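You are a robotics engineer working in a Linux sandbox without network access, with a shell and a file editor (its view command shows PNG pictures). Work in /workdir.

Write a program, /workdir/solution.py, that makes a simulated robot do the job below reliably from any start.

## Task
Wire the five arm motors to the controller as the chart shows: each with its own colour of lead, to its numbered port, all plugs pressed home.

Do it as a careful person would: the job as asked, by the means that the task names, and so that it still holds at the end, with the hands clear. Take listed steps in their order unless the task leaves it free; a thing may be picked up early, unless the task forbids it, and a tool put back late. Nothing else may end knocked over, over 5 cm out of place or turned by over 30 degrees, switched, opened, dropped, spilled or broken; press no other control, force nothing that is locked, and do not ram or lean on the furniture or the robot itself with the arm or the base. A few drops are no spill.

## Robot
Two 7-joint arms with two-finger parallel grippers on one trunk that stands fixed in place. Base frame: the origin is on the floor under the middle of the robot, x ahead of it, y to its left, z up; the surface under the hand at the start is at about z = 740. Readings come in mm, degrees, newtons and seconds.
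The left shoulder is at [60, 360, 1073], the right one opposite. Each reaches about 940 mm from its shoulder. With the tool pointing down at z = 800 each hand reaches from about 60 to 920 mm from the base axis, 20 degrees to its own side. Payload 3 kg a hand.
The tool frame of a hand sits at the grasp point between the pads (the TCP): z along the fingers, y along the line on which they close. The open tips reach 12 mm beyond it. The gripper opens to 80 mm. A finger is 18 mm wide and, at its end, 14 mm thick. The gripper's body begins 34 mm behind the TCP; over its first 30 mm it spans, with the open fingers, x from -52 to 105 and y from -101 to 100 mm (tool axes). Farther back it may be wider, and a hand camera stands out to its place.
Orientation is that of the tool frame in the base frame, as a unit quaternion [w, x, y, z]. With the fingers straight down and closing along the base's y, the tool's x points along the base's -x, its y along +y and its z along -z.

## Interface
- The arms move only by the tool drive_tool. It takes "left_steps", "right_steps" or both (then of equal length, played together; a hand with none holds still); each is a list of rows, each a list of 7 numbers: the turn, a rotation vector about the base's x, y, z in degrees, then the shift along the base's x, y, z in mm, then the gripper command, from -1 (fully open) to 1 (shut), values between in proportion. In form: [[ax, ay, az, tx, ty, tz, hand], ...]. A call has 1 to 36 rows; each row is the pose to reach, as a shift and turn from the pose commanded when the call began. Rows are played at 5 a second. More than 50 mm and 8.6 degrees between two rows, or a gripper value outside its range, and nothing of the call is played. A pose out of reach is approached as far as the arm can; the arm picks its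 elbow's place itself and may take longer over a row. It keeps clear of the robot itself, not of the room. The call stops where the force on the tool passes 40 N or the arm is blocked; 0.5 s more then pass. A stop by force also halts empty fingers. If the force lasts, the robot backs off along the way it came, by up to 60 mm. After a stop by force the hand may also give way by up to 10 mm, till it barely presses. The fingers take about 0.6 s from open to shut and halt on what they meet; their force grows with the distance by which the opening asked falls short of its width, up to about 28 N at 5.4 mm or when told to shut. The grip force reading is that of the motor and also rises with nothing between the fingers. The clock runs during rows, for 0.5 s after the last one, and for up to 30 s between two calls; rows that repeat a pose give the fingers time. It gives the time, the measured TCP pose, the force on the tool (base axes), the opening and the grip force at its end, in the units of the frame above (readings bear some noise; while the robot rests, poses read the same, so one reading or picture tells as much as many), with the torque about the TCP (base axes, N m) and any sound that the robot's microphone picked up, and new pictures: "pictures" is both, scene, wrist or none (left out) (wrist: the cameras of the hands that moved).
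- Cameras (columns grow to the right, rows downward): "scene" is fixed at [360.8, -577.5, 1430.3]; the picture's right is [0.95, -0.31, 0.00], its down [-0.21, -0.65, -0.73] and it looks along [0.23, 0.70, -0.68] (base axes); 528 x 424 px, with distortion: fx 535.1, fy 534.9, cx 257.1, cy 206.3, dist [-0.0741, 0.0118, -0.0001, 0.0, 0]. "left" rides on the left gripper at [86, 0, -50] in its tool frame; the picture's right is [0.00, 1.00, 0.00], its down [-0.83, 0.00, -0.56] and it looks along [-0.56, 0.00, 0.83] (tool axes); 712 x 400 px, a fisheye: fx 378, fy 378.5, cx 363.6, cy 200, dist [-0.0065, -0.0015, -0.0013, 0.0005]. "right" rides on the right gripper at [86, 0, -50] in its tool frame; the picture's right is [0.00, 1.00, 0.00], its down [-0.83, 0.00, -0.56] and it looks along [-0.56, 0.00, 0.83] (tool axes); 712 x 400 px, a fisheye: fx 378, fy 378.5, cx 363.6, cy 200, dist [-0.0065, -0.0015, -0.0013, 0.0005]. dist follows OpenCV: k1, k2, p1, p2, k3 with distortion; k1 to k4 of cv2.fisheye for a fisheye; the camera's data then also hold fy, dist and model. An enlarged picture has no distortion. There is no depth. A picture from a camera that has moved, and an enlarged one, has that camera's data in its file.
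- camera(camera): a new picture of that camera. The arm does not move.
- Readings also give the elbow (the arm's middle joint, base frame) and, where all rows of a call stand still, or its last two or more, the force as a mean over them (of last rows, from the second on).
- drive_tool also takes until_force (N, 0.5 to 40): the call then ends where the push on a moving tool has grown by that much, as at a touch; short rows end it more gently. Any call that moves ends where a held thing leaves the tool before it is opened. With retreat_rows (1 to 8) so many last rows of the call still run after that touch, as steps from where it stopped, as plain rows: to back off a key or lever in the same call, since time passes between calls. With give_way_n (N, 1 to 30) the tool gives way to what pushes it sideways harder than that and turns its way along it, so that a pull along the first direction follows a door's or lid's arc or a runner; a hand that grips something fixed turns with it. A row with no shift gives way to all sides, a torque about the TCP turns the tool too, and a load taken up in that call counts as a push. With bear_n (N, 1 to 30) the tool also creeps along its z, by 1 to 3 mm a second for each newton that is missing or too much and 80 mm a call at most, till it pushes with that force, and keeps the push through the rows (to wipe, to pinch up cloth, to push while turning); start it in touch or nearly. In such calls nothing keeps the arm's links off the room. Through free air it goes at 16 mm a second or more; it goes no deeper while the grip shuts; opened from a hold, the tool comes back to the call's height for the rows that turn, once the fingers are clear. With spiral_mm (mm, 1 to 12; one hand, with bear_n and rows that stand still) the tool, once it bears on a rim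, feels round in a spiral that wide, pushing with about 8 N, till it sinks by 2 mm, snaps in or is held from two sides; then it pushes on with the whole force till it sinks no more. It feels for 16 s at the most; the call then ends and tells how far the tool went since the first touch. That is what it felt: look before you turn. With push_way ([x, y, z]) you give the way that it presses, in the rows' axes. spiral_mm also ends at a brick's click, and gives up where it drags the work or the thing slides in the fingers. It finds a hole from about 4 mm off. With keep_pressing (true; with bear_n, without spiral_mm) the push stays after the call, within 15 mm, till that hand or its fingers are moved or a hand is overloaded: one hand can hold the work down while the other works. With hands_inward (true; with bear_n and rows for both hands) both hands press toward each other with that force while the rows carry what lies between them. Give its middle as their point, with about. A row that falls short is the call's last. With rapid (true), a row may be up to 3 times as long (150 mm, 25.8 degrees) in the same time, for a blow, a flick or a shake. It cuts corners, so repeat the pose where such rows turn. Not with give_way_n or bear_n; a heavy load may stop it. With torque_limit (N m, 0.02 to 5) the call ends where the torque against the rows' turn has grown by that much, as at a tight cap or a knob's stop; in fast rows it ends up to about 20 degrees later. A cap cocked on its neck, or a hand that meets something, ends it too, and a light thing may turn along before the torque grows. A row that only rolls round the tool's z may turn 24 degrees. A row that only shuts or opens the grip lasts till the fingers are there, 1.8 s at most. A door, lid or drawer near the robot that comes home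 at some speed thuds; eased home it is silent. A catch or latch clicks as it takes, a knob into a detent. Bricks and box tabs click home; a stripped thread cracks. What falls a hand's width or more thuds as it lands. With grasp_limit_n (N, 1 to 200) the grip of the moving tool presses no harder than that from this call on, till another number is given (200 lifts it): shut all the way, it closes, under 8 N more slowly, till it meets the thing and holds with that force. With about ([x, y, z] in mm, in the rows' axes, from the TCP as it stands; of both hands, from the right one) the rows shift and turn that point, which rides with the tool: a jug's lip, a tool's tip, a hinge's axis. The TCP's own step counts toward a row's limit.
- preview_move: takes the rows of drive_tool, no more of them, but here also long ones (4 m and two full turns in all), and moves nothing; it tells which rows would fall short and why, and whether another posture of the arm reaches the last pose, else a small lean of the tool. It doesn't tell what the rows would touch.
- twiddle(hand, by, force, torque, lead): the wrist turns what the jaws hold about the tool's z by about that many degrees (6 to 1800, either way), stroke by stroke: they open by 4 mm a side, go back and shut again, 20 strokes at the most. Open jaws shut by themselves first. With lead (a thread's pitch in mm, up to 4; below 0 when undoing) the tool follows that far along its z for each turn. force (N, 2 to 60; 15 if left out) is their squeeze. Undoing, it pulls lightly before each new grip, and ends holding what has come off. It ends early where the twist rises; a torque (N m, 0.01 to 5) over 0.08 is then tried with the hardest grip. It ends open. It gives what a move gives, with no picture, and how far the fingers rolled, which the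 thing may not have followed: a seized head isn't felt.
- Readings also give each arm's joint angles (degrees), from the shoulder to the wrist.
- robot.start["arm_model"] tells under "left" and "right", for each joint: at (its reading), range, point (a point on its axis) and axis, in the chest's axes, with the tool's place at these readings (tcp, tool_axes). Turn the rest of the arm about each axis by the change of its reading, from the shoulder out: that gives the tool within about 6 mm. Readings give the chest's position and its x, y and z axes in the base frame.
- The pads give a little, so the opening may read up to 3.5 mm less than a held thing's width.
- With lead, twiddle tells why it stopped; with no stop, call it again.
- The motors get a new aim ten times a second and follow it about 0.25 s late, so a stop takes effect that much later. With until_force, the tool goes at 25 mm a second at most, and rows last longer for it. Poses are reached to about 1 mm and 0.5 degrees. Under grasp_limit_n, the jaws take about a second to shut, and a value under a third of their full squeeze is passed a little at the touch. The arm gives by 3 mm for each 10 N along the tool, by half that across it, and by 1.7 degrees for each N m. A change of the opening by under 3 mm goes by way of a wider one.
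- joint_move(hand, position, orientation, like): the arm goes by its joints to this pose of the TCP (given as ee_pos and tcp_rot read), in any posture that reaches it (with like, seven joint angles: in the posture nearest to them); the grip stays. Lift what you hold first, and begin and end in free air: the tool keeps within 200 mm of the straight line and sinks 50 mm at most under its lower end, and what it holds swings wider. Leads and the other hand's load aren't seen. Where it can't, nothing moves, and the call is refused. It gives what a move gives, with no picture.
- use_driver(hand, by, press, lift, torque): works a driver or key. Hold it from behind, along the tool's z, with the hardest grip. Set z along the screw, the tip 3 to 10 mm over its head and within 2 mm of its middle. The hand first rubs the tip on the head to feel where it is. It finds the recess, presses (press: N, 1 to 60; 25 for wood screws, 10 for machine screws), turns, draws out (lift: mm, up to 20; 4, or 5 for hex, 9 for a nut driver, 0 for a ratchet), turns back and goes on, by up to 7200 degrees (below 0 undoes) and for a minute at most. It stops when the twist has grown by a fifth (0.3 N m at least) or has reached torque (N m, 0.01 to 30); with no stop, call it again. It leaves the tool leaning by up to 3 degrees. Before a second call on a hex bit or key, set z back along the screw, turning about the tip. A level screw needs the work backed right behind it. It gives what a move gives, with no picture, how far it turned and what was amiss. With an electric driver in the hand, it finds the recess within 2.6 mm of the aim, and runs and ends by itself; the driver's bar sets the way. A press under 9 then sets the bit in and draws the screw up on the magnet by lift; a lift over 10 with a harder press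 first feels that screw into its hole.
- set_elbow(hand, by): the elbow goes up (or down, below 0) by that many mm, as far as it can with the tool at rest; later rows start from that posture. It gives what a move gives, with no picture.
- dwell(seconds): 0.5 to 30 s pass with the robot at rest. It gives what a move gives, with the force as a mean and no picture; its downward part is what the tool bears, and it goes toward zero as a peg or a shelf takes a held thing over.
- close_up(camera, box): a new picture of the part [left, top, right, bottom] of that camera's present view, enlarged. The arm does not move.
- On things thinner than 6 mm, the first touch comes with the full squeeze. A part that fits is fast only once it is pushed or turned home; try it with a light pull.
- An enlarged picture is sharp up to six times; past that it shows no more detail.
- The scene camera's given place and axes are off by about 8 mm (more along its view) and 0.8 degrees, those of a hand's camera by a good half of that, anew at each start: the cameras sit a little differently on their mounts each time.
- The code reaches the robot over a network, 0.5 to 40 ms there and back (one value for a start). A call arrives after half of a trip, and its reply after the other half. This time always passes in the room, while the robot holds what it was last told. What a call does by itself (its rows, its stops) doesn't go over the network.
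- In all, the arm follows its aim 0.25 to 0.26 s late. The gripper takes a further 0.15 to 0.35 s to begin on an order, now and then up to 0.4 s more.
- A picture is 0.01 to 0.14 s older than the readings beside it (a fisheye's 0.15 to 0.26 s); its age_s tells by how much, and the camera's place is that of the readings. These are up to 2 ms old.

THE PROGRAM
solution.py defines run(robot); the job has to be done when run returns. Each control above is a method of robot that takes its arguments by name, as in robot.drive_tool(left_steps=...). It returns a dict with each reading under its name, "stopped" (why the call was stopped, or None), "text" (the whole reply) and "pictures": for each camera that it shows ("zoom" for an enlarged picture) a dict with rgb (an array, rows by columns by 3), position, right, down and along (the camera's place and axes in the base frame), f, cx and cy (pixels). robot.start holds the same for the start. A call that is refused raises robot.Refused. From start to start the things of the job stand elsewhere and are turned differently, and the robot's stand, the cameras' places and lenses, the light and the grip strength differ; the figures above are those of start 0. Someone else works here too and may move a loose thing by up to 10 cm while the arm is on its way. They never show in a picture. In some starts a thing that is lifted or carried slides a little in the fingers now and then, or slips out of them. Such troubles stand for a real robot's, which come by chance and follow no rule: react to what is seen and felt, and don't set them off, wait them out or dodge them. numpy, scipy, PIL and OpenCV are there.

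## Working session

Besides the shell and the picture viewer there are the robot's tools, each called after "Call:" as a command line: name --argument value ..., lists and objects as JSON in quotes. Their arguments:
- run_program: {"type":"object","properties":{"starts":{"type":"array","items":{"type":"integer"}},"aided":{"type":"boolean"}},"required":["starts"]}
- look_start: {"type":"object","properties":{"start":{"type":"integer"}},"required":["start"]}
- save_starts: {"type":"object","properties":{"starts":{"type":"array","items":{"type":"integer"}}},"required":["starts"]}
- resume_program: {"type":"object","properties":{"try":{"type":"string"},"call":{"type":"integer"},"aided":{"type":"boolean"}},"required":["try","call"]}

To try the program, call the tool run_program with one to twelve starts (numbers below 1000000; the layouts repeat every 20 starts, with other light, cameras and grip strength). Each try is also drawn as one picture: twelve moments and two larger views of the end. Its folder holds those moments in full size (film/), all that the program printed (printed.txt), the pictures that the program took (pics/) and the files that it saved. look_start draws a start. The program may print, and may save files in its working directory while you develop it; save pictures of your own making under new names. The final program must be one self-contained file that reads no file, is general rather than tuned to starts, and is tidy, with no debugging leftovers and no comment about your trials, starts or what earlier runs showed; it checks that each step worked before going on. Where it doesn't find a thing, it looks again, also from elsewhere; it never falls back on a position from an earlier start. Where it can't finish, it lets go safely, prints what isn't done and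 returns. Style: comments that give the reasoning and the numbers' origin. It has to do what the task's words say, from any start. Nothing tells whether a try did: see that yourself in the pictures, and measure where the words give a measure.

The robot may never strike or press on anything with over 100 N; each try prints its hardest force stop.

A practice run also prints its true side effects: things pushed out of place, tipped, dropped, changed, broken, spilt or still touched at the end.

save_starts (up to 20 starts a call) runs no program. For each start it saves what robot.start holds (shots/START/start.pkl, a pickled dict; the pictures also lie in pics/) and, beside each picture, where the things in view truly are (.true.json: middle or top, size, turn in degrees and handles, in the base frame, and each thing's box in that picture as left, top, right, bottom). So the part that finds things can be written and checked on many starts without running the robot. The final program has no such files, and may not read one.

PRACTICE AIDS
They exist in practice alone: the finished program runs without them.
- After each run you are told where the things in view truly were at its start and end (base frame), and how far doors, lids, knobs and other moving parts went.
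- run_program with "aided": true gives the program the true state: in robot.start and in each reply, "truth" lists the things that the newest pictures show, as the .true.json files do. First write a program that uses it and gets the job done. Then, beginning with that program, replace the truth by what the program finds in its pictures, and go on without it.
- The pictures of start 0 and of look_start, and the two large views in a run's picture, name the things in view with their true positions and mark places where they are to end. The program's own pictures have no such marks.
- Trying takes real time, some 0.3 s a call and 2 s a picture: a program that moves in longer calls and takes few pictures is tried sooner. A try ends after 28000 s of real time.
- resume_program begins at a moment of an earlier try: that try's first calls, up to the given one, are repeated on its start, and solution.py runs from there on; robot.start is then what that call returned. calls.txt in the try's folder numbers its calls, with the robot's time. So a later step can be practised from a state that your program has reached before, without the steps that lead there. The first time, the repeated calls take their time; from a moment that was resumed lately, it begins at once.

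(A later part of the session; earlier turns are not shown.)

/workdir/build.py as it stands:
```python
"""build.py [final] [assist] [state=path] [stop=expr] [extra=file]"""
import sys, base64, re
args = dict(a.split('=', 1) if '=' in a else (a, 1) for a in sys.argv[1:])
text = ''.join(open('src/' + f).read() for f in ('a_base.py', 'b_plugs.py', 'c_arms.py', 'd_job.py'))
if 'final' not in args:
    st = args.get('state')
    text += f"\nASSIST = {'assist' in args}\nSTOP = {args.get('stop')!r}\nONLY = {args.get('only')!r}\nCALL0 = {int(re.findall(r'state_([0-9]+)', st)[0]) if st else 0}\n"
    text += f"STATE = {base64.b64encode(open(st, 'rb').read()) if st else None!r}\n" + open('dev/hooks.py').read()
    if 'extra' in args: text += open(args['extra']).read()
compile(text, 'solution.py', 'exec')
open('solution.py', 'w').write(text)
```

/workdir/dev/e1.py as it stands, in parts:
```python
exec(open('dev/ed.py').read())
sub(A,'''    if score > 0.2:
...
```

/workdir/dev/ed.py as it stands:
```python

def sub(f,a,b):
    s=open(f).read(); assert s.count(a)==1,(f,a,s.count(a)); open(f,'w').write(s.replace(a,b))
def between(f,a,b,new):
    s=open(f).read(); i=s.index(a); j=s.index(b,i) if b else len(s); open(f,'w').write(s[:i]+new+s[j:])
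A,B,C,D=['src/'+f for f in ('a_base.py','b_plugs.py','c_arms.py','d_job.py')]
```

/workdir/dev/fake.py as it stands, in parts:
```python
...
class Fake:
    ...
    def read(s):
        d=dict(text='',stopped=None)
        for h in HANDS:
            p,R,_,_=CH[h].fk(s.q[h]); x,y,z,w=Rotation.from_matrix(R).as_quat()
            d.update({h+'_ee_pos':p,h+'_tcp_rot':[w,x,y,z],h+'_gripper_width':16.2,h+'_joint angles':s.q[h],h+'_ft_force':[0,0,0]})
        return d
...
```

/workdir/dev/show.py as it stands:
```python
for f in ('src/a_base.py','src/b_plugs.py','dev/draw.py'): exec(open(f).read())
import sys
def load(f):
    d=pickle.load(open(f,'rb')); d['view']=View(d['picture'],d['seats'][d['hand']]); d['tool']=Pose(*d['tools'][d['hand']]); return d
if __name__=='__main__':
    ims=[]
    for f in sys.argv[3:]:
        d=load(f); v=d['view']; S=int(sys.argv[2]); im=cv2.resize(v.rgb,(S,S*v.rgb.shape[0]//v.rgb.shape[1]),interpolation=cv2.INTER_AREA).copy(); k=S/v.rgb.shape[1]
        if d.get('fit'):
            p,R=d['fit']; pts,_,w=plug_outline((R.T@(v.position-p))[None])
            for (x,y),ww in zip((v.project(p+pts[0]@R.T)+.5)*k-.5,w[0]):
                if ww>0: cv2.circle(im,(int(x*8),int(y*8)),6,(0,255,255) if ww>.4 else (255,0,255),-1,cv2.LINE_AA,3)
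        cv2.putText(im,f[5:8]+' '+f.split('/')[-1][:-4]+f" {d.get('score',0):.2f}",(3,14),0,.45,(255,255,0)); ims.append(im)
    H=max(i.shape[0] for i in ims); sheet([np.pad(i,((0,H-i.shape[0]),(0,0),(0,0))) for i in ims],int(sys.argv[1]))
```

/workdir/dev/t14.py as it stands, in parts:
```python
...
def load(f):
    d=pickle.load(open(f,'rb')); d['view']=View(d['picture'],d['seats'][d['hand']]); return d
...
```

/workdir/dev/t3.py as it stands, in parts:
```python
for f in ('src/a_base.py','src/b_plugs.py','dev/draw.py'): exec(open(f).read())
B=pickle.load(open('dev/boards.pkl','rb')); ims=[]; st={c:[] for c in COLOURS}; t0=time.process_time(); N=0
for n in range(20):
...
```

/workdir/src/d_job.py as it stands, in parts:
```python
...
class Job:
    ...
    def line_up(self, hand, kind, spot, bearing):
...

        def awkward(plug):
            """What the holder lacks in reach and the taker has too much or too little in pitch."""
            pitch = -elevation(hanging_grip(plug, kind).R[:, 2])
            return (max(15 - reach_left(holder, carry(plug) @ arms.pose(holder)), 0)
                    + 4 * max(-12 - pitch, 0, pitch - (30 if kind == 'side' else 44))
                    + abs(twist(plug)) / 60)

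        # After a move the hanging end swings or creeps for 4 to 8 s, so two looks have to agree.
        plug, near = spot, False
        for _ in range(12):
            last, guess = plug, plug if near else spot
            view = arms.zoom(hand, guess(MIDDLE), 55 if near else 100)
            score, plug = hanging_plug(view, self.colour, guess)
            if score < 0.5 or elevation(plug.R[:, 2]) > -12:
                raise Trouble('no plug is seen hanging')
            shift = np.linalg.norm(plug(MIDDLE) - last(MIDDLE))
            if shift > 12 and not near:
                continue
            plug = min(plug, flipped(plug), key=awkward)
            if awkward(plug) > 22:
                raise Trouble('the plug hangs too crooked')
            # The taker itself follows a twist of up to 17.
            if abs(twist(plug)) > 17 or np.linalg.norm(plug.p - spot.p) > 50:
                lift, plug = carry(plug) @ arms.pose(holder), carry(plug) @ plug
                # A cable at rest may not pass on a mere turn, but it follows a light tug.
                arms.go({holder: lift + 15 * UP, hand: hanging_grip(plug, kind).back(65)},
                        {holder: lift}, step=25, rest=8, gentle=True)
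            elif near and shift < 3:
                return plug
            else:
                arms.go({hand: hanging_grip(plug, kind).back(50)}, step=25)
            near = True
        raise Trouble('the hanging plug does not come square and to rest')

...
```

Call:
run_program --starts '[105,109,103,108]'

```text
start 105: the program ran to its end; ended at 750 s after 351 calls; force stops 0; side effects: none; picture: runs/034_start105/film.png
truly, at the start (base frame, mm): red motor lead middle [678.0, 331.0, 743.0]; red plug middle [630.0, 261.0, 746.0], turned -19.0 degrees; red plug middle [672.0, 247.0, 746.0], turned -19.0 degrees; yellow motor lead middle [714.0, -243.0, 743.0]; yellow plug middle [672.0, -169.0, 746.0], turned 14.0 degrees; yellow plug middle [715.0, -158.0, 746.0], turned 14.0 degrees; green motor lead middle [471.0, 292.0, 743.0]; green plug middle [455.0, 208.0, 746.0], turned 4.0 degrees; green plug middle [499.0, 212.0, 746.0], turned 4.0 degrees; blue motor lead middle [576.0, -264.0, 743.0]; blue plug middle [541.0, -187.0, 746.0], turned 10.0 degrees; blue plug middle [584.0, -179.0, 746.0], turned 10.0 degrees; white motor lead middle [807.0, 240.0, 743.0]; white plug middle [754.0, 177.0, 746.0], turned -29.0 degrees; white plug middle [792.0, 155.0, 746.0], turned -30.0 degrees; rumpled club t-shirt middle [610.0, -471.0, 777.0]
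truly, at the end (base frame, mm): red motor lead middle [627.0, 119.0, 866.0]; red plug middle [581.0, 164.0, 798.0], turned -89.0 degrees; red plug middle [690.0, 102.0, 798.0], turned -90.0 degrees; yellow motor lead middle [643.0, 47.0, 820.0]; yellow plug middle [690.0, -22.0, 798.0], turned 90.0 degrees; yellow plug middle [581.0, 102.0, 798.0], turned -90.0 degrees; green motor lead middle [641.0, 92.0, 811.0]; green plug middle [690.0, 164.0, 798.0], turned -91.0 degrees; green plug middle [581.0, 40.0, 798.0], turned -89.0 degrees; blue motor lead middle [623.0, -49.0, 830.0]; blue plug middle [690.0, -84.0, 798.0], turned 90.0 degrees; blue plug middle [581.0, -22.0, 798.0], turned 90.0 degrees; white motor lead middle [621.0, -12.0, 820.0]; white plug middle [581.0, -84.0, 798.0], turned -89.0 degrees; white plug middle [690.0, 40.0, 798.0], turned 90.0 degrees; wiring chart middle [922.0, 26.0, 873.0], turned -91.0 degrees
  calibrated (array([580.4,  39.5, 789.7]), np.float64(-0.12), {'left': array([-2.9, -5.6,  3. ,  0.3,  0.1,  0.5]), 'right': array([-4.3, -2. ,  3.6,  0.2, -0.4,  0.4])}) from [585.3  49.3 790. ] in 3.7s
  chart [829.3  24.3 739.7] WAr2 SHy4 ELg1 WRb5 GRw3
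  home #344 yellow [580.6 101.5 789.7] None
Done: SHOULDER by the yellow lead to port 4
Done: ELBOW by the green lead to port 1
Done: GRIPPER by the white lead to port 3
Done: WAIST by the red lead to port 2
Done: WRIST by the blue lead to port 5
END #351 t749.8 real 1905s cpu 220s ['1', '2', '3', '4', '5', 'ELBOW', 'GRIPPER', 'SHOULDER', 'WAIST', 'WRIST']

start 109: the program ran to its end; ended at 717 s after 358 calls; force stops 0; side effects: none; picture: runs/034_start109/film.png
truly, at the start (base frame, mm): red motor lead middle [665.0, 310.0, 743.0]; red plug middle [639.0, 229.0, 746.0], turned -3.0 degrees; red plug middle [683.0, 227.0, 746.0], turned -3.0 degrees; yellow motor lead middle [739.0, -236.0, 743.0]; yellow plug middle [700.0, -160.0, 746.0], turned 12.0 degrees; yellow plug middle [743.0, -151.0, 746.0], turned 12.0 degrees; green motor lead middle [477.0, 276.0, 743.0]; green plug middle [427.0, 208.0, 746.0], turned -21.0 degrees; green plug middle [468.0, 192.0, 746.0], turned -21.0 degrees; blue motor lead middle [452.0, -145.0, 743.0]; blue plug middle [434.0, -61.0, 746.0], turned -3.0 degrees; blue plug middle [478.0, -64.0, 746.0], turned -3.0 degrees; white motor lead middle [813.0, 316.0, 743.0]; white plug middle [762.0, 249.0, 746.0], turned -22.0 degrees; white plug middle [803.0, 232.0, 746.0], turned -22.0 degrees
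truly, at the end (base frame, mm): red motor lead middle [627.0, 121.0, 868.0]; red plug middle [581.0, 164.0, 798.0], turned -89.0 degrees; red plug middle [690.0, 102.0, 798.0], turned -90.0 degrees; yellow motor lead middle [647.0, 50.0, 825.0]; yellow plug middle [690.0, -22.0, 798.0], turned 90.0 degrees; yellow plug middle [581.0, 102.0, 798.0], turned -89.0 degrees; green motor lead middle [647.0, 88.0, 848.0]; green plug middle [581.0, 40.0, 798.0], turned -90.0 degrees; green plug middle [690.0, 164.0, 798.0], turned -90.0 degrees; blue motor lead middle [643.0, -34.0, 863.0]; blue plug middle [581.0, -22.0, 798.0], turned 89.0 degrees; blue plug middle [690.0, -84.0, 798.0], turned 90.0 degrees; white motor lead middle [638.0, -26.0, 861.0]; white plug middle [581.0, -84.0, 798.0], turned -90.0 degrees; white plug middle [690.0, 40.0, 798.0], turned -90.0 degrees; wiring chart middle [914.0, -24.0, 873.0], turned -90.0 degrees
  calibrated (array([580.2,  40.3, 789.7]), np.float64(-0.01), {'left': array([ 1.5, -0.8, -9.3,  0.6, -0.1, -0.1]), 'right': array([-0.7,  1.9, -4. ,  0.1, -0.2, -0.4])}) from [580.   42.7 790. ] in 3.5s
  chart [820.2 -25.1 739.7] WAr2 SHy4 ELg1 WRb5 GRw3
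yellow lead: the hanging plug does not come square and to rest
REGROUP #45 t76.7 yellow setbacks 1 afresh False {'left': None, 'right': 'any'} []
  home #351 yellow [580.2 102.3 789.7] None
Done: SHOULDER by the yellow lead to port 4
Done: ELBOW by the green lead to port 1
Done: GRIPPER by the white lead to port 3
Done: WAIST by the red lead to port 2
Done: WRIST by the blue lead to port 5
END #358 t717.4 real 1834s cpu 201s ['1', '2', '3', '4', '5', 'ELBOW', 'GRIPPER', 'SHOULDER', 'WAIST', 'WRIST']

start 103: the program ran to its end; ended at 708 s after 341 calls; force stops 0; side effects: none; picture: runs/034_start103/film.png
truly, at the start (base frame, mm): red motor lead middle [720.0, 259.0, 743.0]; red plug middle [676.0, 186.0, 746.0], turned -16.0 degrees; red plug middle [718.0, 174.0, 746.0], turned -16.0 degrees; yellow motor lead middle [749.0, -336.0, 743.0]; yellow plug middle [756.0, -251.0, 746.0], turned -20.0 degrees; yellow plug middle [797.0, -266.0, 746.0], turned -20.0 degrees; green motor lead middle [553.0, 262.0, 743.0]; green plug middle [540.0, 178.0, 746.0], turned 6.0 degrees; green plug middle [583.0, 183.0, 746.0], turned 6.0 degrees; blue motor lead middle [482.0, -284.0, 743.0]; blue plug middle [507.0, -203.0, 746.0], turned -32.0 degrees; blue plug middle [545.0, -227.0, 746.0], turned -32.0 degrees; white motor lead middle [884.0, 216.0, 743.0]; white plug middle [865.0, 133.0, 746.0], turned 3.0 degrees; white plug middle [909.0, 135.0, 746.0], turned 2.0 degrees; wiring chart middle [957.0, -125.0, 873.0], turned -82.0 degrees
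truly, at the end (base frame, mm): red motor lead middle [678.0, 22.0, 868.0]; red plug middle [631.0, 64.0, 798.0], turned -89.0 degrees; red plug middle [740.0, 2.0, 798.0], turned -90.0 degrees; yellow motor lead middle [672.0, -77.0, 825.0]; yellow plug middle [631.0, 2.0, 798.0], turned 89.0 degrees; yellow plug middle [740.0, -122.0, 798.0], turned 90.0 degrees; green motor lead middle [672.0, 5.0, 841.0]; green plug middle [740.0, 64.0, 798.0], turned -90.0 degrees; green plug middle [631.0, -60.0, 798.0], turned -90.0 degrees; blue motor lead middle [670.0, -149.0, 832.0]; blue plug middle [740.0, -184.0, 798.0], turned 90.0 degrees; blue plug middle [631.0, -122.0, 798.0], turned 90.0 degrees; white motor lead middle [680.0, -108.0, 820.0]; white plug middle [740.0, -60.0, 798.0], turned -90.0 degrees; white plug middle [631.0, -184.0, 798.0], turned 89.0 degrees; wiring chart middle [957.0, -125.0, 873.0], turned -82.0 degrees
  calibrated (array([631.2, -60.7, 789.9]), np.float64(-0.04), {'left': array([ 0.6, -3.4,  6.6,  0.2,  0.1,  0. ]), 'right': array([ 2.6, -0.2, -6.5, -0.2,  0.1,  0.2])}) from [636. -64. 790.] in 3.5s
  chart [ 864.5 -139.6  739.9] WAr2 SHy4 ELg1 WRb5 GRw3
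   NOTE #214 ['the left tool went since the first touch: [-0.2, 0.5, -6.3]', 'heard: snap', 'stopped in row 2 (left hand): it sank and bears again, or is held from two sides; the commanded pose is now the measured one']
  home #334 yellow [631.2   1.3 789.9] None
Done: SHOULDER by the yellow lead to port 4
Done: ELBOW by the green lead to port 1
Done: GRIPPER by the white lead to port 3
Done: WAIST by the red lead to port 2
Done: WRIST by the blue lead to port 5
END #341 t708.2 real 1858s cpu 211s ['1', '2', '3', '4', '5', 'ELBOW', 'GRIPPER', 'SHOULDER', 'WAIST', 'WRIST']

start 108: the program ran to its end; ended at 728 s after 356 calls; force stops 0; side effects: none; picture: runs/034_start108/film.png
truly, at the start (base frame, mm): red motor lead middle [723.0, 244.0, 743.0]; red plug middle [687.0, 168.0, 746.0], turned -10.0 degrees; red plug middle [730.0, 159.0, 746.0], turned -9.0 degrees; yellow motor lead middle [749.0, -359.0, 743.0]; yellow plug middle [725.0, -278.0, 746.0], turned 1.0 degrees; yellow plug middle [769.0, -277.0, 746.0], turned 1.0 degrees; green motor lead middle [506.0, 137.0, 743.0]; green plug middle [466.0, 62.0, 746.0], turned -13.0 degrees; green plug middle [509.0, 52.0, 746.0], turned -13.0 degrees; blue motor lead middle [561.0, -277.0, 743.0]; blue plug middle [518.0, -204.0, 746.0], turned 16.0 degrees; blue plug middle [560.0, -192.0, 746.0], turned 16.0 degrees; white motor lead middle [777.0, 272.0, 744.0]; white plug middle [788.0, 188.0, 746.0], turned 23.0 degrees; white plug middle [828.0, 205.0, 746.0], turned 21.0 degrees; rumpled club t-shirt middle [660.0, -571.0, 777.0]
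truly, at the end (base frame, mm): red motor lead middle [680.0, 23.0, 869.0]; red plug middle [631.0, 64.0, 798.0], turned -89.0 degrees; red plug middle [740.0, 2.0, 798.0], turned -90.0 degrees; yellow motor lead middle [695.0, -50.0, 856.0]; yellow plug middle [631.0, 2.0, 798.0], turned 91.0 degrees; yellow plug middle [740.0, -122.0, 798.0], turned 90.0 degrees; green motor lead middle [687.0, 0.0, 862.0]; green plug middle [631.0, -60.0, 798.0], turned -89.0 degrees; green plug middle [740.0, 64.0, 798.0], turned -90.0 degrees; blue motor lead middle [692.0, -140.0, 867.0]; blue plug middle [631.0, -122.0, 798.0], turned 89.0 degrees; blue plug middle [740.0, -184.0, 798.0], turned 90.0 degrees; white motor lead middle [699.0, -133.0, 833.0]; white plug middle [740.0, -59.0, 798.0], turned -90.0 degrees; white plug middle [631.0, -184.0, 798.0], turned 89.0 degrees; rumpled club t-shirt middle [660.0, -571.0, 777.0]
  calibrated (array([631.7, -60.2, 789.8]), np.float64(0.03), {'left': array([ 0.8,  2.3, -3.9,  0.2, -0.2, -0.1]), 'right': array([-0.9, -0.8, -3.7, -0.2, -0.1,  0.2])}) from [628.  -61.3 790. ] in 3.4s
  chart [ 836.2 -125.4  739.8] WAr2 SHy4 ELg1 WRb5 GRw3
   NOTE #330 ['the right tool went since the first touch: [-2.6, -0.1, -7.7]', 'heard: snap', 'stopped in row 2 (right hand): it sank and bears again, or is held from two sides; the commanded pose is now the measured one']
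Done: SHOULDER by the yellow lead to port 4
Done: ELBOW by the green lead to port 1
Done: GRIPPER by the white lead to port 3
Done: WAIST by the red lead to port 2
Done: WRIST by the blue lead to port 5
END #356 t726.4 real 1885s cpu 216s ['1', '2', '3', '4', '5', 'ELBOW', 'GRIPPER', 'SHOULDER', 'WAIST', 'WRIST']
```

```bash
cd /workdir && cat dev/lg.sh; W=190 bash dev/lg.sh runs/034_start109 22 75; python3 dev/show.py 6 260 $(ls runs/034_start109/0[2-6]*_hang_yellow.pkl | head -24)
```

```text
#!/bin/bash
# lg.sh run from to
awk -v a=$2 -v b=$3 '{ if (match($0,/#[0-9]+/)) n=substr($0,RSTART+1,RLENGTH-1)+0; if (n>=a && n<=b) print }' runs/$1/log.txt | sed -E "${F:-s/ F\[[^]]*\]//g}; s/ +/ /g; s/\[ /[/g; s/'//g; s/, /,/g; s/\[(SHOULDER|ELBOW|WRIST|GRIPPER|WAIST|[1-5])(,[A-Z1-5]+)*\]//" | cut -c1-${W:-200}awk: fatal: cannot open file `runs/runs/034_start109/log.txt' for reading: No such file or directory
```

View /workdir/m.png

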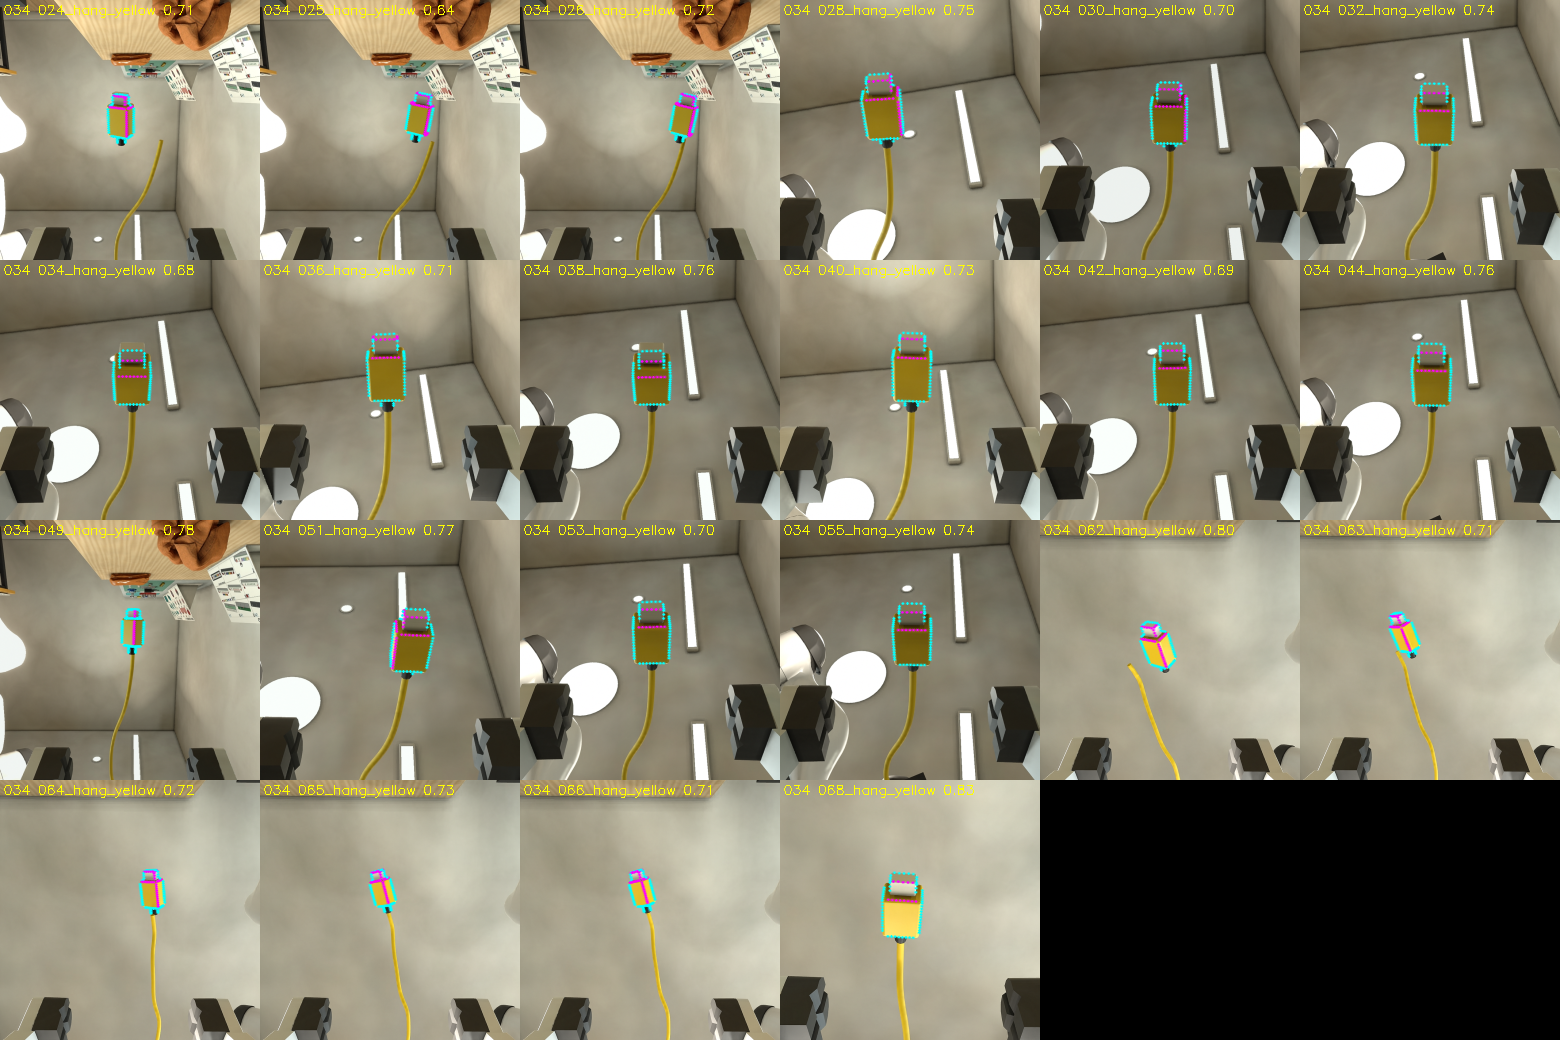

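```bash
cd /workdir && W=150 bash dev/lg.sh 034_start109 24 58 | grep -v '^ #'; for r in runs/033_* runs/034_*; do echo $r $(grep -E "hang #|^STEP" $r/log.txt | awk '/^STEP/{if(n)printf "%d ",n; n=0} /hang/{n++}'); done; W=220 F='s/ q\[[^]]*\]//g' bash dev/lg.sh 034_start108 322 332;  W=220 F='s/ q\[[^]]*\]//g' bash dev/lg.sh 034_start103 205 215
```

```text
 hang #24 0.71 guess [450.2 0. 998. ] c [442.2 33.8 994.9] yaw 26 tilt 12 
 hang #25 0.64 guess [450.2 0. 998. ] c [473.5 25.3 994. ] yaw 20 tilt 13 
 hang #26 0.72 guess [450.2 0. 998. ] c [477.2 23.7 994.8] yaw 20 tilt 13 
 hang #28 0.75 guess [448.5 -0.7 997.8] c [435. -5.3 992. ] yaw -3 tilt 9 
 hang #30 0.70 guess [435. -5.3 992. ] c [432.3 -11.1 996. ] yaw -0 tilt 8 
 hang #32 0.74 guess [432.3 -11.1 996. ] c [433.8 -8.1 994. ] yaw -0 tilt 8 
 hang #34 0.68 guess [433.8 -8.1 994. ] c [433. -8.7 996.8] yaw -0 tilt 16 
 hang #36 0.71 guess [433. -8.7 996.8] c [430.5 -10.8 994.3] yaw -1 tilt 7 
 hang #38 0.76 guess [430.5 -10.8 994.3] c [429.8 -11.6 997.8] yaw -1 tilt 14 
 hang #40 0.73 guess [429.8 -11.6 997.8] c [430.3 -9.9 993.3] yaw 0 tilt 7 
 hang #42 0.69 guess [430.3 -9.9 993.3] c [429.9 -13.5 996.9] yaw -1 tilt 8 
 hang #44 0.76 guess [429.9 -13.5 996.9] c [430.1 -9.8 994.2] yaw -0 tilt 7 
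REGROUP #45 t76.7 yellow setbacks 1 afresh False {left: None,right: any} []
STEP #47 t82.1 yellow {left: None,right: any} [] 04:32:11
 hang #49 0.78 guess [450.2 0. 998. ] c [451.3 2.3 990.1] yaw 48 tilt 2 
 hang #51 0.77 guess [450.1 0.3 998. ] c [459.4 -0.5 1000.4] yaw -2 tilt 6 
 hang #53 0.70 guess [459.4 -0.5 1000.4] c [458.8 -2.9 1002.8] yaw -4 tilt 7 
 hang #55 0.74 guess [458.8 -2.9 1002.8] c [458.6 -1.4 1002.2] yaw -4 tilt 6 
STEP #57 t105.0 yellow {left: side,right: any} [] 04:33:02
runs/033_start86 5 7 4 4 5 6 4 5 4 4 5
runs/033_start99 5 7 4 5 4 5 4 4 4 6 4
runs/034_start103 5 6 5 7 6 4 6 5 4 4 4
runs/034_start105 7 9 6 4 4 5 4 4 4 5 4
runs/034_start108 8 6 4 6 3 8 5 5 4 5 4
runs/034_start109 12 4 7 4 3 4 4 4 5 4 4 4
 held #322 0.41 moved [0.5 -0.1 0.2] [-0.3 -0.1 -0.1] c [742.8 -186. 932.5] yaw 90 tilt 2 
 #323 t686.5 n8 l [585.8,-119.0,867.9] F[0.2,-0.8,-1.2] w16.7 e235 r [741.2,-183.0,834.7] F[0.6,-0.2,0.0] w16.3 e-309
 #324 t688.1 n5 r [741.1,-183.1,825.5] F[-0.7,0.4,-0.1] w16.3 e-310
 #325 t688.8 n1 r [739.8,-184.2,824.5] F[0.0,0.0,0.4] w16.3 e-307
 #326 t689.5 n1 r [739.8,-184.1,824.6] F[0.4,-0.5,-0.5] w16.3 e-307
 #327 t690.2 n1 r [741.1,-184.1,825.5] F[0.0,-0.3,-0.9] w16.3 e-307
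 #328 t690.9 n1 r [741.2,-184.3,824.6] F[-0.2,-0.1,0.1] w16.3 e-307
 #329 t693.5 n14 {until_force: 17} r [743.0,-184.2,822.0] F[0.7,1.0,1.4] w16.3 e-308
 NOTE #329 ["stopped in row 10 (right hand): the force on the tool changed by as much as was asked; the commanded pose now lies on the rows line,as far along as the tool got"]
 #330 t698.3 n2 {bear_n: 18,spiral_mm: 5,push_way: [0,0,-1]} r [740.2,-183.8,814.1] F[-0.5,0.5,2.1] w16.3 e-305
 NOTE #330 [the right tool went since the first touch: [-2.6,-0.1,-7.7],heard: snap,stopped in row 2 (right hand): it sank and bears again,or is held from two sides; the commanded pose is now the measured one]
 #331 t699.0 n1 r [740.2,-183.8,814.1] F[0.5,0.4,-0.2] w16.3 e-305
 #332 t699.9 n1 r [740.2,-184.0,812.8] F[-1.0,0.6,0.8] w30.3 e-305
STEP #332 t699.9 blue {left: slant,right: None}  04:59:13
 #205 t423.0 n1 r [739.4,-60.9,812.6] F[0.2,0.4,-0.1] w30.3 e-269
STEP #205 t423.0 white {left: slant,right: None}  04:47:41
 #206 t427.3 n19 l [583.6,4.3,884.5] F[-0.1,-0.7,-0.4] w16.2 e304 r [529.1,-146.8,962.6] F[-0.2,-1.0,-0.2] w30.3 e-330
 aside #207 0.64 moved [-0.1 0.1 0.3] [0.3 -4.1 -0.3] c [585.7 -0.2 872.9] yaw 25 tilt 15 
 held #208 0.50 moved [-0. -0.3 -0.1] [0.1 -0. -0.1] c [585.4 -0.2 873. ] yaw 25 tilt 15 
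 #209 t433.5 n22 l [629.0,-184.9,840.3] F[-0.5,-0.3,0.8] w16.2 e45 r [681.2,-361.8,1078.3] F[0.2,0.8,-0.2] w30.3 e-374
 #210 t435.1 n5 l [629.9,-183.7,821.6] F[1.0,-0.3,-0.4] w16.2 e41
 #211 t435.8 n1 l [629.4,-184.5,822.9] F[0.3,-0.2,0.8] w16.2 e41
 #212 t436.5 n1 l [629.4,-184.7,821.4] F[-0.5,-0.5,-0.2] w16.2 e48
 #213 t439.1 n14 {until_force: 17} l [628.8,-184.3,816.5] F[-0.6,1.7,1.5] w16.2 e45
 NOTE #213 ["stopped in row 11 (left hand): the force on the tool changed by as much as was asked; the commanded pose now lies on the rows line,as far along as the tool got"]
 #214 t444.6 n2 {bear_n: 18,spiral_mm: 5,push_way: [0,0,-1]} l [628.6,-184.2,810.2] F[0.4,1.1,1.0] w16.2 e46
 NOTE #214 [the left tool went since the first touch: [-0.2,0.5,-6.3],heard: snap,stopped in row 2 (left hand): it sank and bears again,or is held from two sides; the commanded pose is now the measured one]
 #215 t445.3 n1 l [628.6,-184.2,810.2] F[0.7,0.7,0.7] w16.2 e46
```

```bash
cd /workdir && for r in runs/033_* runs/034_*; do echo $r; grep -E "lying|^STEP.*'left': None, 'right': None" $r/log.txt | sed -E 's/\| true.*//; s/ +/ /g; s/ [0-9.]+s / /; s/lying #[0-9]+//' | awk '/^STEP/{printf "\n  %s:",$4; next} {printf "%s",$0}'; echo; done | cut -c1-260
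```

```text
runs/033_start86

  yellow:  []   [(1.14, 655, -319, 113), (1.16, 695, -301, 115)]   [(1.31, 655, -319, 114), (1.29, 695, -301, 114)]   []   [(1.21, 604, -270, 101)]   []   [] 
  green:  [(0.94, 541, 158, -98), (1.02, 586, 161, -98)]   []   [(1.31, 586, 161, -98), (1.27, 541, 158, -98)]   [(1.37, 632, 182, -66)]   []   []   [] 
  white:  [(1.04, 710, 205, -90), (1.02, 754, 206, -87)]   []   [(1.11, 710, 205, -88), (1.12, 710, 205, -88), (1.09, 754, 207, -88)]   []   []   []   [] 
  red:  [(1.27, 575, 248, 49), (1.1, 594, 224, 3)]   []   [(1.3, 593, 224, 4), (1.17, 577, 249, 46)]   []   []   []   [] 
  blue:  []   [(1.2, 561, -277, 99), (1.23, 604, -270, 99)]   [(1.33, 603, -269, 99), (1.28, 560, -277, 99)]   []   []   []   [] 
runs/033_start99

  yellow:  []   [(1.31, 691, -153, 59), (1.35, 728, -178, 55)]   [(1.39, 727, -178, 56), (1.41, 691, -153, 59)]   []   []   []   [] 
  green:  [(0.99, 475, 128, -67), (1.09, 517, 143, -73)]   []   [(1.16, 475, 127, -70), (1.14, 517, 141, -72)]   []   []   []   [] 
  white:  [(1.02, 714, 268, -98), (1.08, 758, 262, -98), (0.82, 546, 26, -169)]   []   [(1.1, 714, 268, -97), (1.11, 758, 262, -98), (1.1, 714, 268, -98)]   []   []   [(1.28, 634, 254, -83), (1.25, 677, 259, -83)]   [] 
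  red:  [(1.16, 634, 255, -83), (1.23, 677, 260, -83)]   []   [(1.35, 634, 254, -84), (1.26, 678, 259, -83)]   []   []   []   [] 
  blue:  []   [(1.13, 539, -307, -161), (1.24, 546, -200, 160)]   [(1.44, 538, -307, -161), (1.37, 544, -201, 160)]   []   []   []   [] 
runs/034_start103

  yellow:  []   [(1.21, 756, -254, 68), (1.22, 798, -268, 69)]   [(1.44, 756, -253, 69), (1.45, 756, -253, 69), (1.32, 797, -268, 69)]   []   []   []   [] 
  green:  [(1.18, 539, 178, -83), (0.99, 582, 183, -85)]   []   [(1.33, 583, 182, -83), (1.31, 540, 177, -84)]   []   []   []   [] 
  white:  [(1.03, 865, 133, -87), (0.98, 909, 134, -86), (0.87, 597, -74, -176)]   []   [(1.02, 866, 132, -87), (1.07, 866, 132, -87), (1.1, 910, 133, -87)]   []   []   []   [] 
  red:  [(1.22, 675, 185, -106), (1.22, 717, 173, -100)]   []   [(1.35, 676, 186, -106), (1.24, 718, 173, -101)]   []   []   []   [] 
  blue:  []   [(1.08, 508, -206, 59), (1.08, 545, -229, 59)]   [(1.14, 544, -229, 57), (1.17, 507, -205, 58)]   []   []   []   [] 
runs/034_start105

  yellow:  []   [(1.06, 673, -171, 103), (1.04, 715, -160, 106)]   [(1.33, 672, -171, 104), (1.24, 714, -160, 104)]   []   []   []   [] 
  green:  [(1.05, 454, 209, -85), (0.97, 497, 213, -86)]   []   [(1.27, 498, 212, -86), (1.21, 454, 209, -87), (1.26, 498, 212, -86)]   []   []   []   [] 
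  white:  [(0.89, 753, 176, -118), (0.96, 791, 154, -118)]   []   [(0.97, 753, 176, -119), (1.04, 791, 154, -118)]   [(0.97, 754, 177, -117), (0.87, 792, 154, -120)]   [(1.12, 753, 176, -119), (1.14, 791, 154, -119)]   []   []   []   [] 
  red:  [(1.19, 629, 261, -108), (1.17, 671, 247, -108)]   []   [(1.24, 629, 261, -109), (1.29, 671, 247, -108)]   []   []   []   [] 
  blue:  []   [(1.05, 541, -188, 100), (1.13, 584, -181, 99)]   [(1.33, 584, -181, 99), (1.25, 540, -187, 100)]   []   []   []   [] 
runs/034_start108

  yellow:  []   [(1.33, 727, -279, 92), (1.25, 771, -278, 89)]   [(1.39, 726, -280, 91), (1.42, 770, -279, 91)]   []   []   []   [] 
  green:  [(1.14, 468, 64, -103)]   []   [(1.25, 510, 53, -102)]   []   []   []   []   [(1.29, 510, 52, -102), (1.16, 467, 62, -102)]   []   []   []   []   [(1.23, 466, 62, -102), (1.25, 509, 52, -102)]   []   []   []   [] 
  white:  [(1.1, 788, 188, -67), (1.12, 828, 205, -69)]   []   [(1.14, 788, 188, -67), (1.15, 788, 188, -67), (1.13, 828, 205, -69), (1.02, 790, 182, -67)]   []   []   [(1.26, 730, 159, -99)]   [] 
  red:  [(1.24, 686, 168, -98), (1.21, 729, 159, -97)]   []   [(1.3, 687, 169, -99), (1.16, 730, 160, -95)]   []   []   []   [] 
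  blue:  []   [(1.23, 519, -206, 108), (0.84, 565, -202, -73)]   [(1.17, 518, -206, 106), (1.15, 560, -194, 105)]   []   []   []   [] 
runs/034_start109

  yellow:  []   [(1.3, 700, -161, 104), (1.32, 743, -152, 102)]   [(1.46, 700, -161, 102), (1.44, 743, -151, 102)]   []   []   []   [] 
  green:  [(1.23, 427, 209, -109), (1.34, 467, 194, -112)]   []   [(1.4, 426, 208, -111), (1.38, 467, 193, -110)]   []   []   []   [] 
  white:  [(1.15, 761, 249, -112), (1.23, 802, 233, -112), (0.93, 546, 28, -176)]   []   [(1.14, 761, 249, -112), (1.16, 761, 249, -112), (1.17, 802, 233, -111)]   []   []   []   [(1.28, 683, 228, -92)] 
  red:  [(1.32, 638, 231, -92), (1.29, 682, 228, -92)]   []   [(1.32, 638, 230, -93), (1.34, 682, 228, -93)]   []   []   []   [] 
  blue:  []   [(1.3, 435, -63, 86), (1.25, 478, -65, 90)]   [(1.33, 434, -62, 87), (1.34, 478, -64, 86)]   []   []   []   [] 
```

```bash
cd /workdir && python3 - <<'EOF'
exec(open('dev/ed.py').read())
sub(D,'''        # After a move the hanging end swings or creeps for 4 to 8 s, so two looks have to agree.
        plug, near = spot, False
        for _ in range(12):
''','''        # After a move the hanging end swings or creeps for 4 to 8 s, so two looks have to agree:
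        # within 3, or at last within what the 18 wide pads forgive.
        plug, near = spot, False
        for look in range(12):
''')
sub(D,"elif near and shift < 3:","elif near and shift < max(3, look / 2):")
import pickle
b=pickle.load(open('dev/boards.pkl','rb')); print(type(b))
try:
    for k,v in (b.items() if isinstance(b,dict) else enumerate(b)): print(k,v if not isinstance(v,tuple) else v[0])
except Exception as e: print(e)
EOF
```

```text
<class 'dict'>
0 [576.          34.66666667 790.        ]
1 [581.33333333 -13.33333333 790.        ]
2 [586.66666667  29.33333333 790.        ]
3 [616.         -54.66666667 790.        ]
4 [589.33333333   6.66666667 790.        ]
5 [576.          42.66666667 790.        ]
6 [569.33333333 -76.         790.        ]
7 [565.33333333  16.         790.        ]
8 [621.33333333 -54.66666667 790.        ]
9 [570.66666667  33.33333333 790.        ]
10 [574.66666667 -49.33333333 790.        ]
11 [620. -20. 790.]
12 [625.33333333 -42.66666667 790.        ]
13 [581.33333333  50.66666667 790.        ]
14 [568. -36. 790.]
15 [574.66666667  24.         790.        ]
16 [570.66666667  60.         790.        ]
17 [618.66666667  24.         790.        ]
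18 [629.33333333  38.66666667 790.        ]
19 [578.66666667  45.33333333 790.        ]
```

```bash
cd /workdir && cat > /tmp/plan.py <<'EOF'

CHOOSE = lambda job: job.board.p[1] > 20
PLANS = [[('yellow', 'takeside', 1, 'any', .5), ('green', 'set_port', 2, 'slant', .7), ('red', 'set_motor', 2, 'slant', .6), ('blue', 'takeslant', 1, 'rear', .7)],
         [('yellow', 'set_port', 2, 'rear', .7), ('green', 'set_motor', 1, 'slant', .8), ('white', 'hand_over', 3, 'side', .3), ('blue', 'set_port', 1, 'rear', .8)]]
EOF
cat /tmp/plan.py dev/slip.py > /tmp/x.py; python3 build.py extra=/tmp/x.py
```

```text
(no output)
```

Call:
run_program --starts '[101,102]' --aided true

```text
start 101: the program ran to its end; ended at 2166 s after 896 calls; force stops 1, the hardest at 40 N; side effects: none; picture: runs/035_start101/film.png
truly, at the start (base frame, mm): red motor lead middle [627.0, 295.0, 743.0]; red plug middle [640.0, 212.0, 746.0], turned 24.0 degrees; red plug middle [680.0, 229.0, 746.0], turned 24.0 degrees; yellow motor lead middle [640.0, -285.0, 743.0]; yellow plug middle [658.0, -202.0, 746.0], turned -28.0 degrees; yellow plug middle [697.0, -222.0, 746.0], turned -28.0 degrees; green motor lead middle [545.0, 248.0, 743.0]; green plug middle [483.0, 190.0, 746.0], turned -31.0 degrees; green plug middle [521.0, 167.0, 746.0], turned -31.0 degrees; blue motor lead middle [525.0, -267.0, 743.0]; blue plug middle [478.0, -196.0, 746.0], turned 19.0 degrees; blue plug middle [519.0, -182.0, 746.0], turned 19.0 degrees; white motor lead middle [763.0, 297.0, 743.0]; white plug middle [729.0, 219.0, 746.0], turned -9.0 degrees; white plug middle [772.0, 213.0, 746.0], turned -9.0 degrees; wiring chart middle [860.0, -144.0, 873.0], turned -96.0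 degrees
truly, at the end (base frame, mm): red motor lead middle [623.0, 19.0, 821.0]; red plug middle [666.0, 67.0, 801.0], turned -126.0 degrees; red plug middle [530.0, 10.0, 752.0], turned -178.0 degrees; yellow motor lead middle [619.0, -24.0, 828.0]; yellow plug middle [581.0, 52.0, 798.0], turned 90.0 degrees; yellow plug middle [690.0, -72.0, 798.0], turned -90.0 degrees; green motor lead middle [650.0, 37.0, 837.0]; green plug middle [581.0, -10.0, 798.0], turned -89.0 degrees; green plug middle [690.0, 114.0, 798.0], turned -90.0 degrees; blue motor lead middle [625.0, -105.0, 827.0]; blue plug middle [581.0, -72.0, 798.0], turned -91.0 degrees; blue plug middle [690.0, -134.0, 798.0], turned 90.0 degrees; white motor lead middle [647.0, -84.0, 828.0]; white plug middle [690.0, -9.0, 798.0], turned -89.0 degrees; white plug middle [581.0, -134.0, 798.0], turned 90.0 degrees; rumpled club t-shirt middle [610.0, -521.0, 777.0]
 '3', '5', 'GRIPPER']
red lead: no plug of it is in sight and in reach
REGROUP #707 t1672.0 red setbacks 8 afresh False {'left': None, 'right': None} ['ELBOW', 'SHOULDER', '1', 'WRIST', '4', '3', '5', 'GRIPPER']
red lead: no plug of it is in sight and in reach
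REGROUP #726 t1726.8 red setbacks 9 afresh True {'left': None, 'right': None} ['ELBOW', 'SHOULDER', '1', 'WRIST', '4', '3', '5', 'GRIPPER']
  home #734 green [580.8  -9.3 790.1] None
red lead: no plug of it is in sight and in reach
REGROUP #745 t1754.7 red setbacks 1 afresh False {'left': None, 'right': None} ['ELBOW', 'SHOULDER', '1', 'WRIST', '4', '3', '5', 'GRIPPER']
red lead: no plug of it is in sight and in reach
REGROUP #754 t1780.2 red setbacks 2 afresh False {'left': None, 'right': None} ['ELBOW', 'SHOULDER', '1', 'WRIST', '4', '3', '5', 'GRIPPER']
red lead: no plug of it is in sight and in reach
REGROUP #773 t1837.1 red setbacks 3 afresh True {'left': None, 'right': None} ['ELBOW', 'SHOULDER', '1', 'WRIST', '4', '3', '5', 'GRIPPER']
red lead: no plug of it is in sight and in reach
REGROUP #791 t1888.4 red setbacks 4 afresh False {'left': None, 'right': None} ['ELBOW', 'SHOULDER', '1', 'WRIST', '4', '3', '5', 'GRIPPER']
red lead: no plug of it is in sight and in reach
REGROUP #809 t1939.2 red setbacks 5 afresh False {'left': None, 'right': None} ['ELBOW', 'SHOULDER', '1', 'WRIST', '4', '3', '5', 'GRIPPER']
red lead: no plug of it is in sight and in reach
REGROUP #827 t1996.1 red setbacks 6 afresh True {'left': None, 'right': None} ['ELBOW', 'SHOULDER', '1', 'WRIST', '4', '3', '5', 'GRIPPER']
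red lead: no plug of it is in sight and in reach
REGROUP #845 t2047.0 red setbacks 7 afresh False {'left': None, 'right': None} ['ELBOW', 'SHOULDER', '1', 'WRIST', '4', '3', '5', 'GRIPPER']
red lead: no plug of it is in sight and in reach
REGROUP #864 t2100.2 red setbacks 8 afresh False {'left': None, 'right': None} ['ELBOW', 'SHOULDER', '1', 'WRIST', '4', '3', '5', 'GRIPPER']
red lead: no plug of it is in sight and in reach
REGROUP #882 t2151.1 red setbacks 9 afresh True {'left': None, 'right': None} ['ELBOW', 'SHOULDER', '1', 'WRIST', '4', '3', '5', 'GRIPPER']
  home #890 green [580.8  -9.3 790.1] None
Done: SHOULDER by the yellow lead to port 4
Done: ELBOW by the green lead to port 1
Done: GRIPPER by the white lead to port 3
Not done: WAIST by the red lead to port 2
Done: WRIST by the blue lead to port 5
END #896 t2164.1 real 4162s cpu 951s ['1', '3', '4', '5', 'ELBOW', 'GRIPPER', 'SHOULDER', 'WRIST']

start 102: the program ran to its end; ended at 3637 s after 1057 calls; force stops 0; side effects: none; picture: runs/035_start102/film.png
truly, at the start (base frame, mm): red motor lead middle [682.0, 320.0, 743.0]; red plug middle [632.0, 251.0, 746.0], turned -21.0 degrees; red plug middle [673.0, 235.0, 746.0], turned -21.0 degrees; yellow motor lead middle [659.0, -289.0, 743.0]; yellow plug middle [651.0, -205.0, 746.0], turned -10.0 degrees; yellow plug middle [695.0, -212.0, 746.0], turned -10.0 degrees; green motor lead middle [503.0, 325.0, 743.0]; green plug middle [488.0, 242.0, 746.0], turned 5.0 degrees; green plug middle [532.0, 246.0, 746.0], turned 5.0 degrees; blue motor lead middle [497.0, -192.0, 743.0]; blue plug middle [433.0, -136.0, 746.0], turned 34.0 degrees; blue plug middle [470.0, -111.0, 746.0], turned 34.0 degrees; white motor lead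 middle [807.0, 272.0, 743.0]; white plug middle [819.0, 188.0, 746.0], turned 24.0 degrees; white plug middle [860.0, 206.0, 746.0], turned 24.0 degrees; wiring chart middle [888.0, -86.0, 873.0], turned -78.0 degrees
truly, at the end (base frame, mm): red motor lead middle [635.0, 130.0, 871.0]; red plug middle [581.0, 164.0, 798.0], turned -90.0 degrees; red plug middle [690.0, 102.0, 798.0], turned -90.0 degrees; yellow motor lead middle [617.0, 23.0, 848.0]; yellow plug middle [581.0, 102.0, 798.0], turned -89.0 degrees; yellow plug middle [690.0, -22.0, 798.0], turned -91.0 degrees; green motor lead middle [636.0, 96.0, 859.0]; green plug middle [581.0, 40.0, 798.0], turned -89.0 degrees; green plug middle [690.0, 164.0, 798.0], turned -90.0 degrees; blue motor lead middle [636.0, -63.0, 813.0]; blue plug middle [581.0, -22.0, 798.0], turned 90.0 degrees; blue plug middle [690.0, -84.0, 798.0], turned -90.0 degrees; white motor lead middle [412.0, 57.0, 746.0]; white plug middle [372.0, -26.0, 754.0], turned 9.0 degrees; white plug middle [494.0, -4.0, 748.0], turned 31.0 degrees; rumpled club t-shirt middle [610.0, -471.0, 777.0]
R', '5']
white lead: it does not lie still
REGROUP #776 t2561.1 white setbacks 7 afresh False {'left': None, 'right': None} ['2', '1', 'WRIST', '4', 'WAIST', 'ELBOW', 'SHOULDER', '5']
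white lead: it does not lie still
REGROUP #800 t2676.7 white setbacks 8 afresh False {'left': None, 'right': None} ['2', '1', 'WRIST', '4', 'WAIST', 'ELBOW', 'SHOULDER', '5']
white lead: it does not lie still
REGROUP #824 t2782.2 white setbacks 9 afresh True {'left': None, 'right': None} ['2', '1', 'WRIST', '4', 'WAIST', 'ELBOW', 'SHOULDER', '5']
  home #832 green [581.   39.8 790. ] None
white lead: it does not lie still
REGROUP #849 t2841.1 white setbacks 1 afresh False {'left': None, 'right': None} ['2', '1', 'WRIST', '4', 'WAIST', 'ELBOW', 'SHOULDER', '5']
white lead: it does not lie still
REGROUP #873 t2945.6 white setbacks 2 afresh False {'left': None, 'right': None} ['2', '1', 'WRIST', '4', 'WAIST', 'ELBOW', 'SHOULDER', '5']
white lead: it does not lie still
REGROUP #898 t3049.3 white setbacks 3 afresh True {'left': None, 'right': None} ['2', '1', 'WRIST', '4', 'WAIST', 'ELBOW', 'SHOULDER', '5']
white lead: it does not lie still
REGROUP #922 t3151.0 white setbacks 4 afresh False {'left': None, 'right': None} ['2', '1', 'WRIST', '4', 'WAIST', 'ELBOW', 'SHOULDER', '5']
white lead: it does not lie still
REGROUP #947 t3250.3 white setbacks 5 afresh False {'left': None, 'right': None} ['2', '1', 'WRIST', '4', 'WAIST', 'ELBOW', 'SHOULDER', '5']
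white lead: it does not lie still
REGROUP #971 t3345.4 white setbacks 6 afresh True {'left': None, 'right': None} ['2', '1', 'WRIST', '4', 'WAIST', 'ELBOW', 'SHOULDER', '5']
white lead: it does not lie still
REGROUP #995 t3435.3 white setbacks 7 afresh False {'left': None, 'right': None} ['2', '1', 'WRIST', '4', 'WAIST', 'ELBOW', 'SHOULDER', '5']
white lead: it does not lie still
REGROUP #1019 t3532.7 white setbacks 8 afresh False {'left': None, 'right': None} ['2', '1', 'WRIST', '4', 'WAIST', 'ELBOW', 'SHOULDER', '5']
white lead: it does not lie still
REGROUP #1043 t3625.4 white setbacks 9 afresh True {'left': None, 'right': None} ['2', '1', 'WRIST', '4', 'WAIST', 'ELBOW', 'SHOULDER', '5']
  home #1051 green [581.   39.8 790. ] None
Done: SHOULDER by the yellow lead to port 4
Done: ELBOW by the green lead to port 1
Not done: GRIPPER by the white lead to port 3
Done: WAIST by the red lead to port 2
Done: WRIST by the blue lead to port 5
END #1057 t3636.3 real 6569s cpu 1965s ['1', '2', '4', '5', 'ELBOW', 'SHOULDER', 'WAIST', 'WRIST']
```

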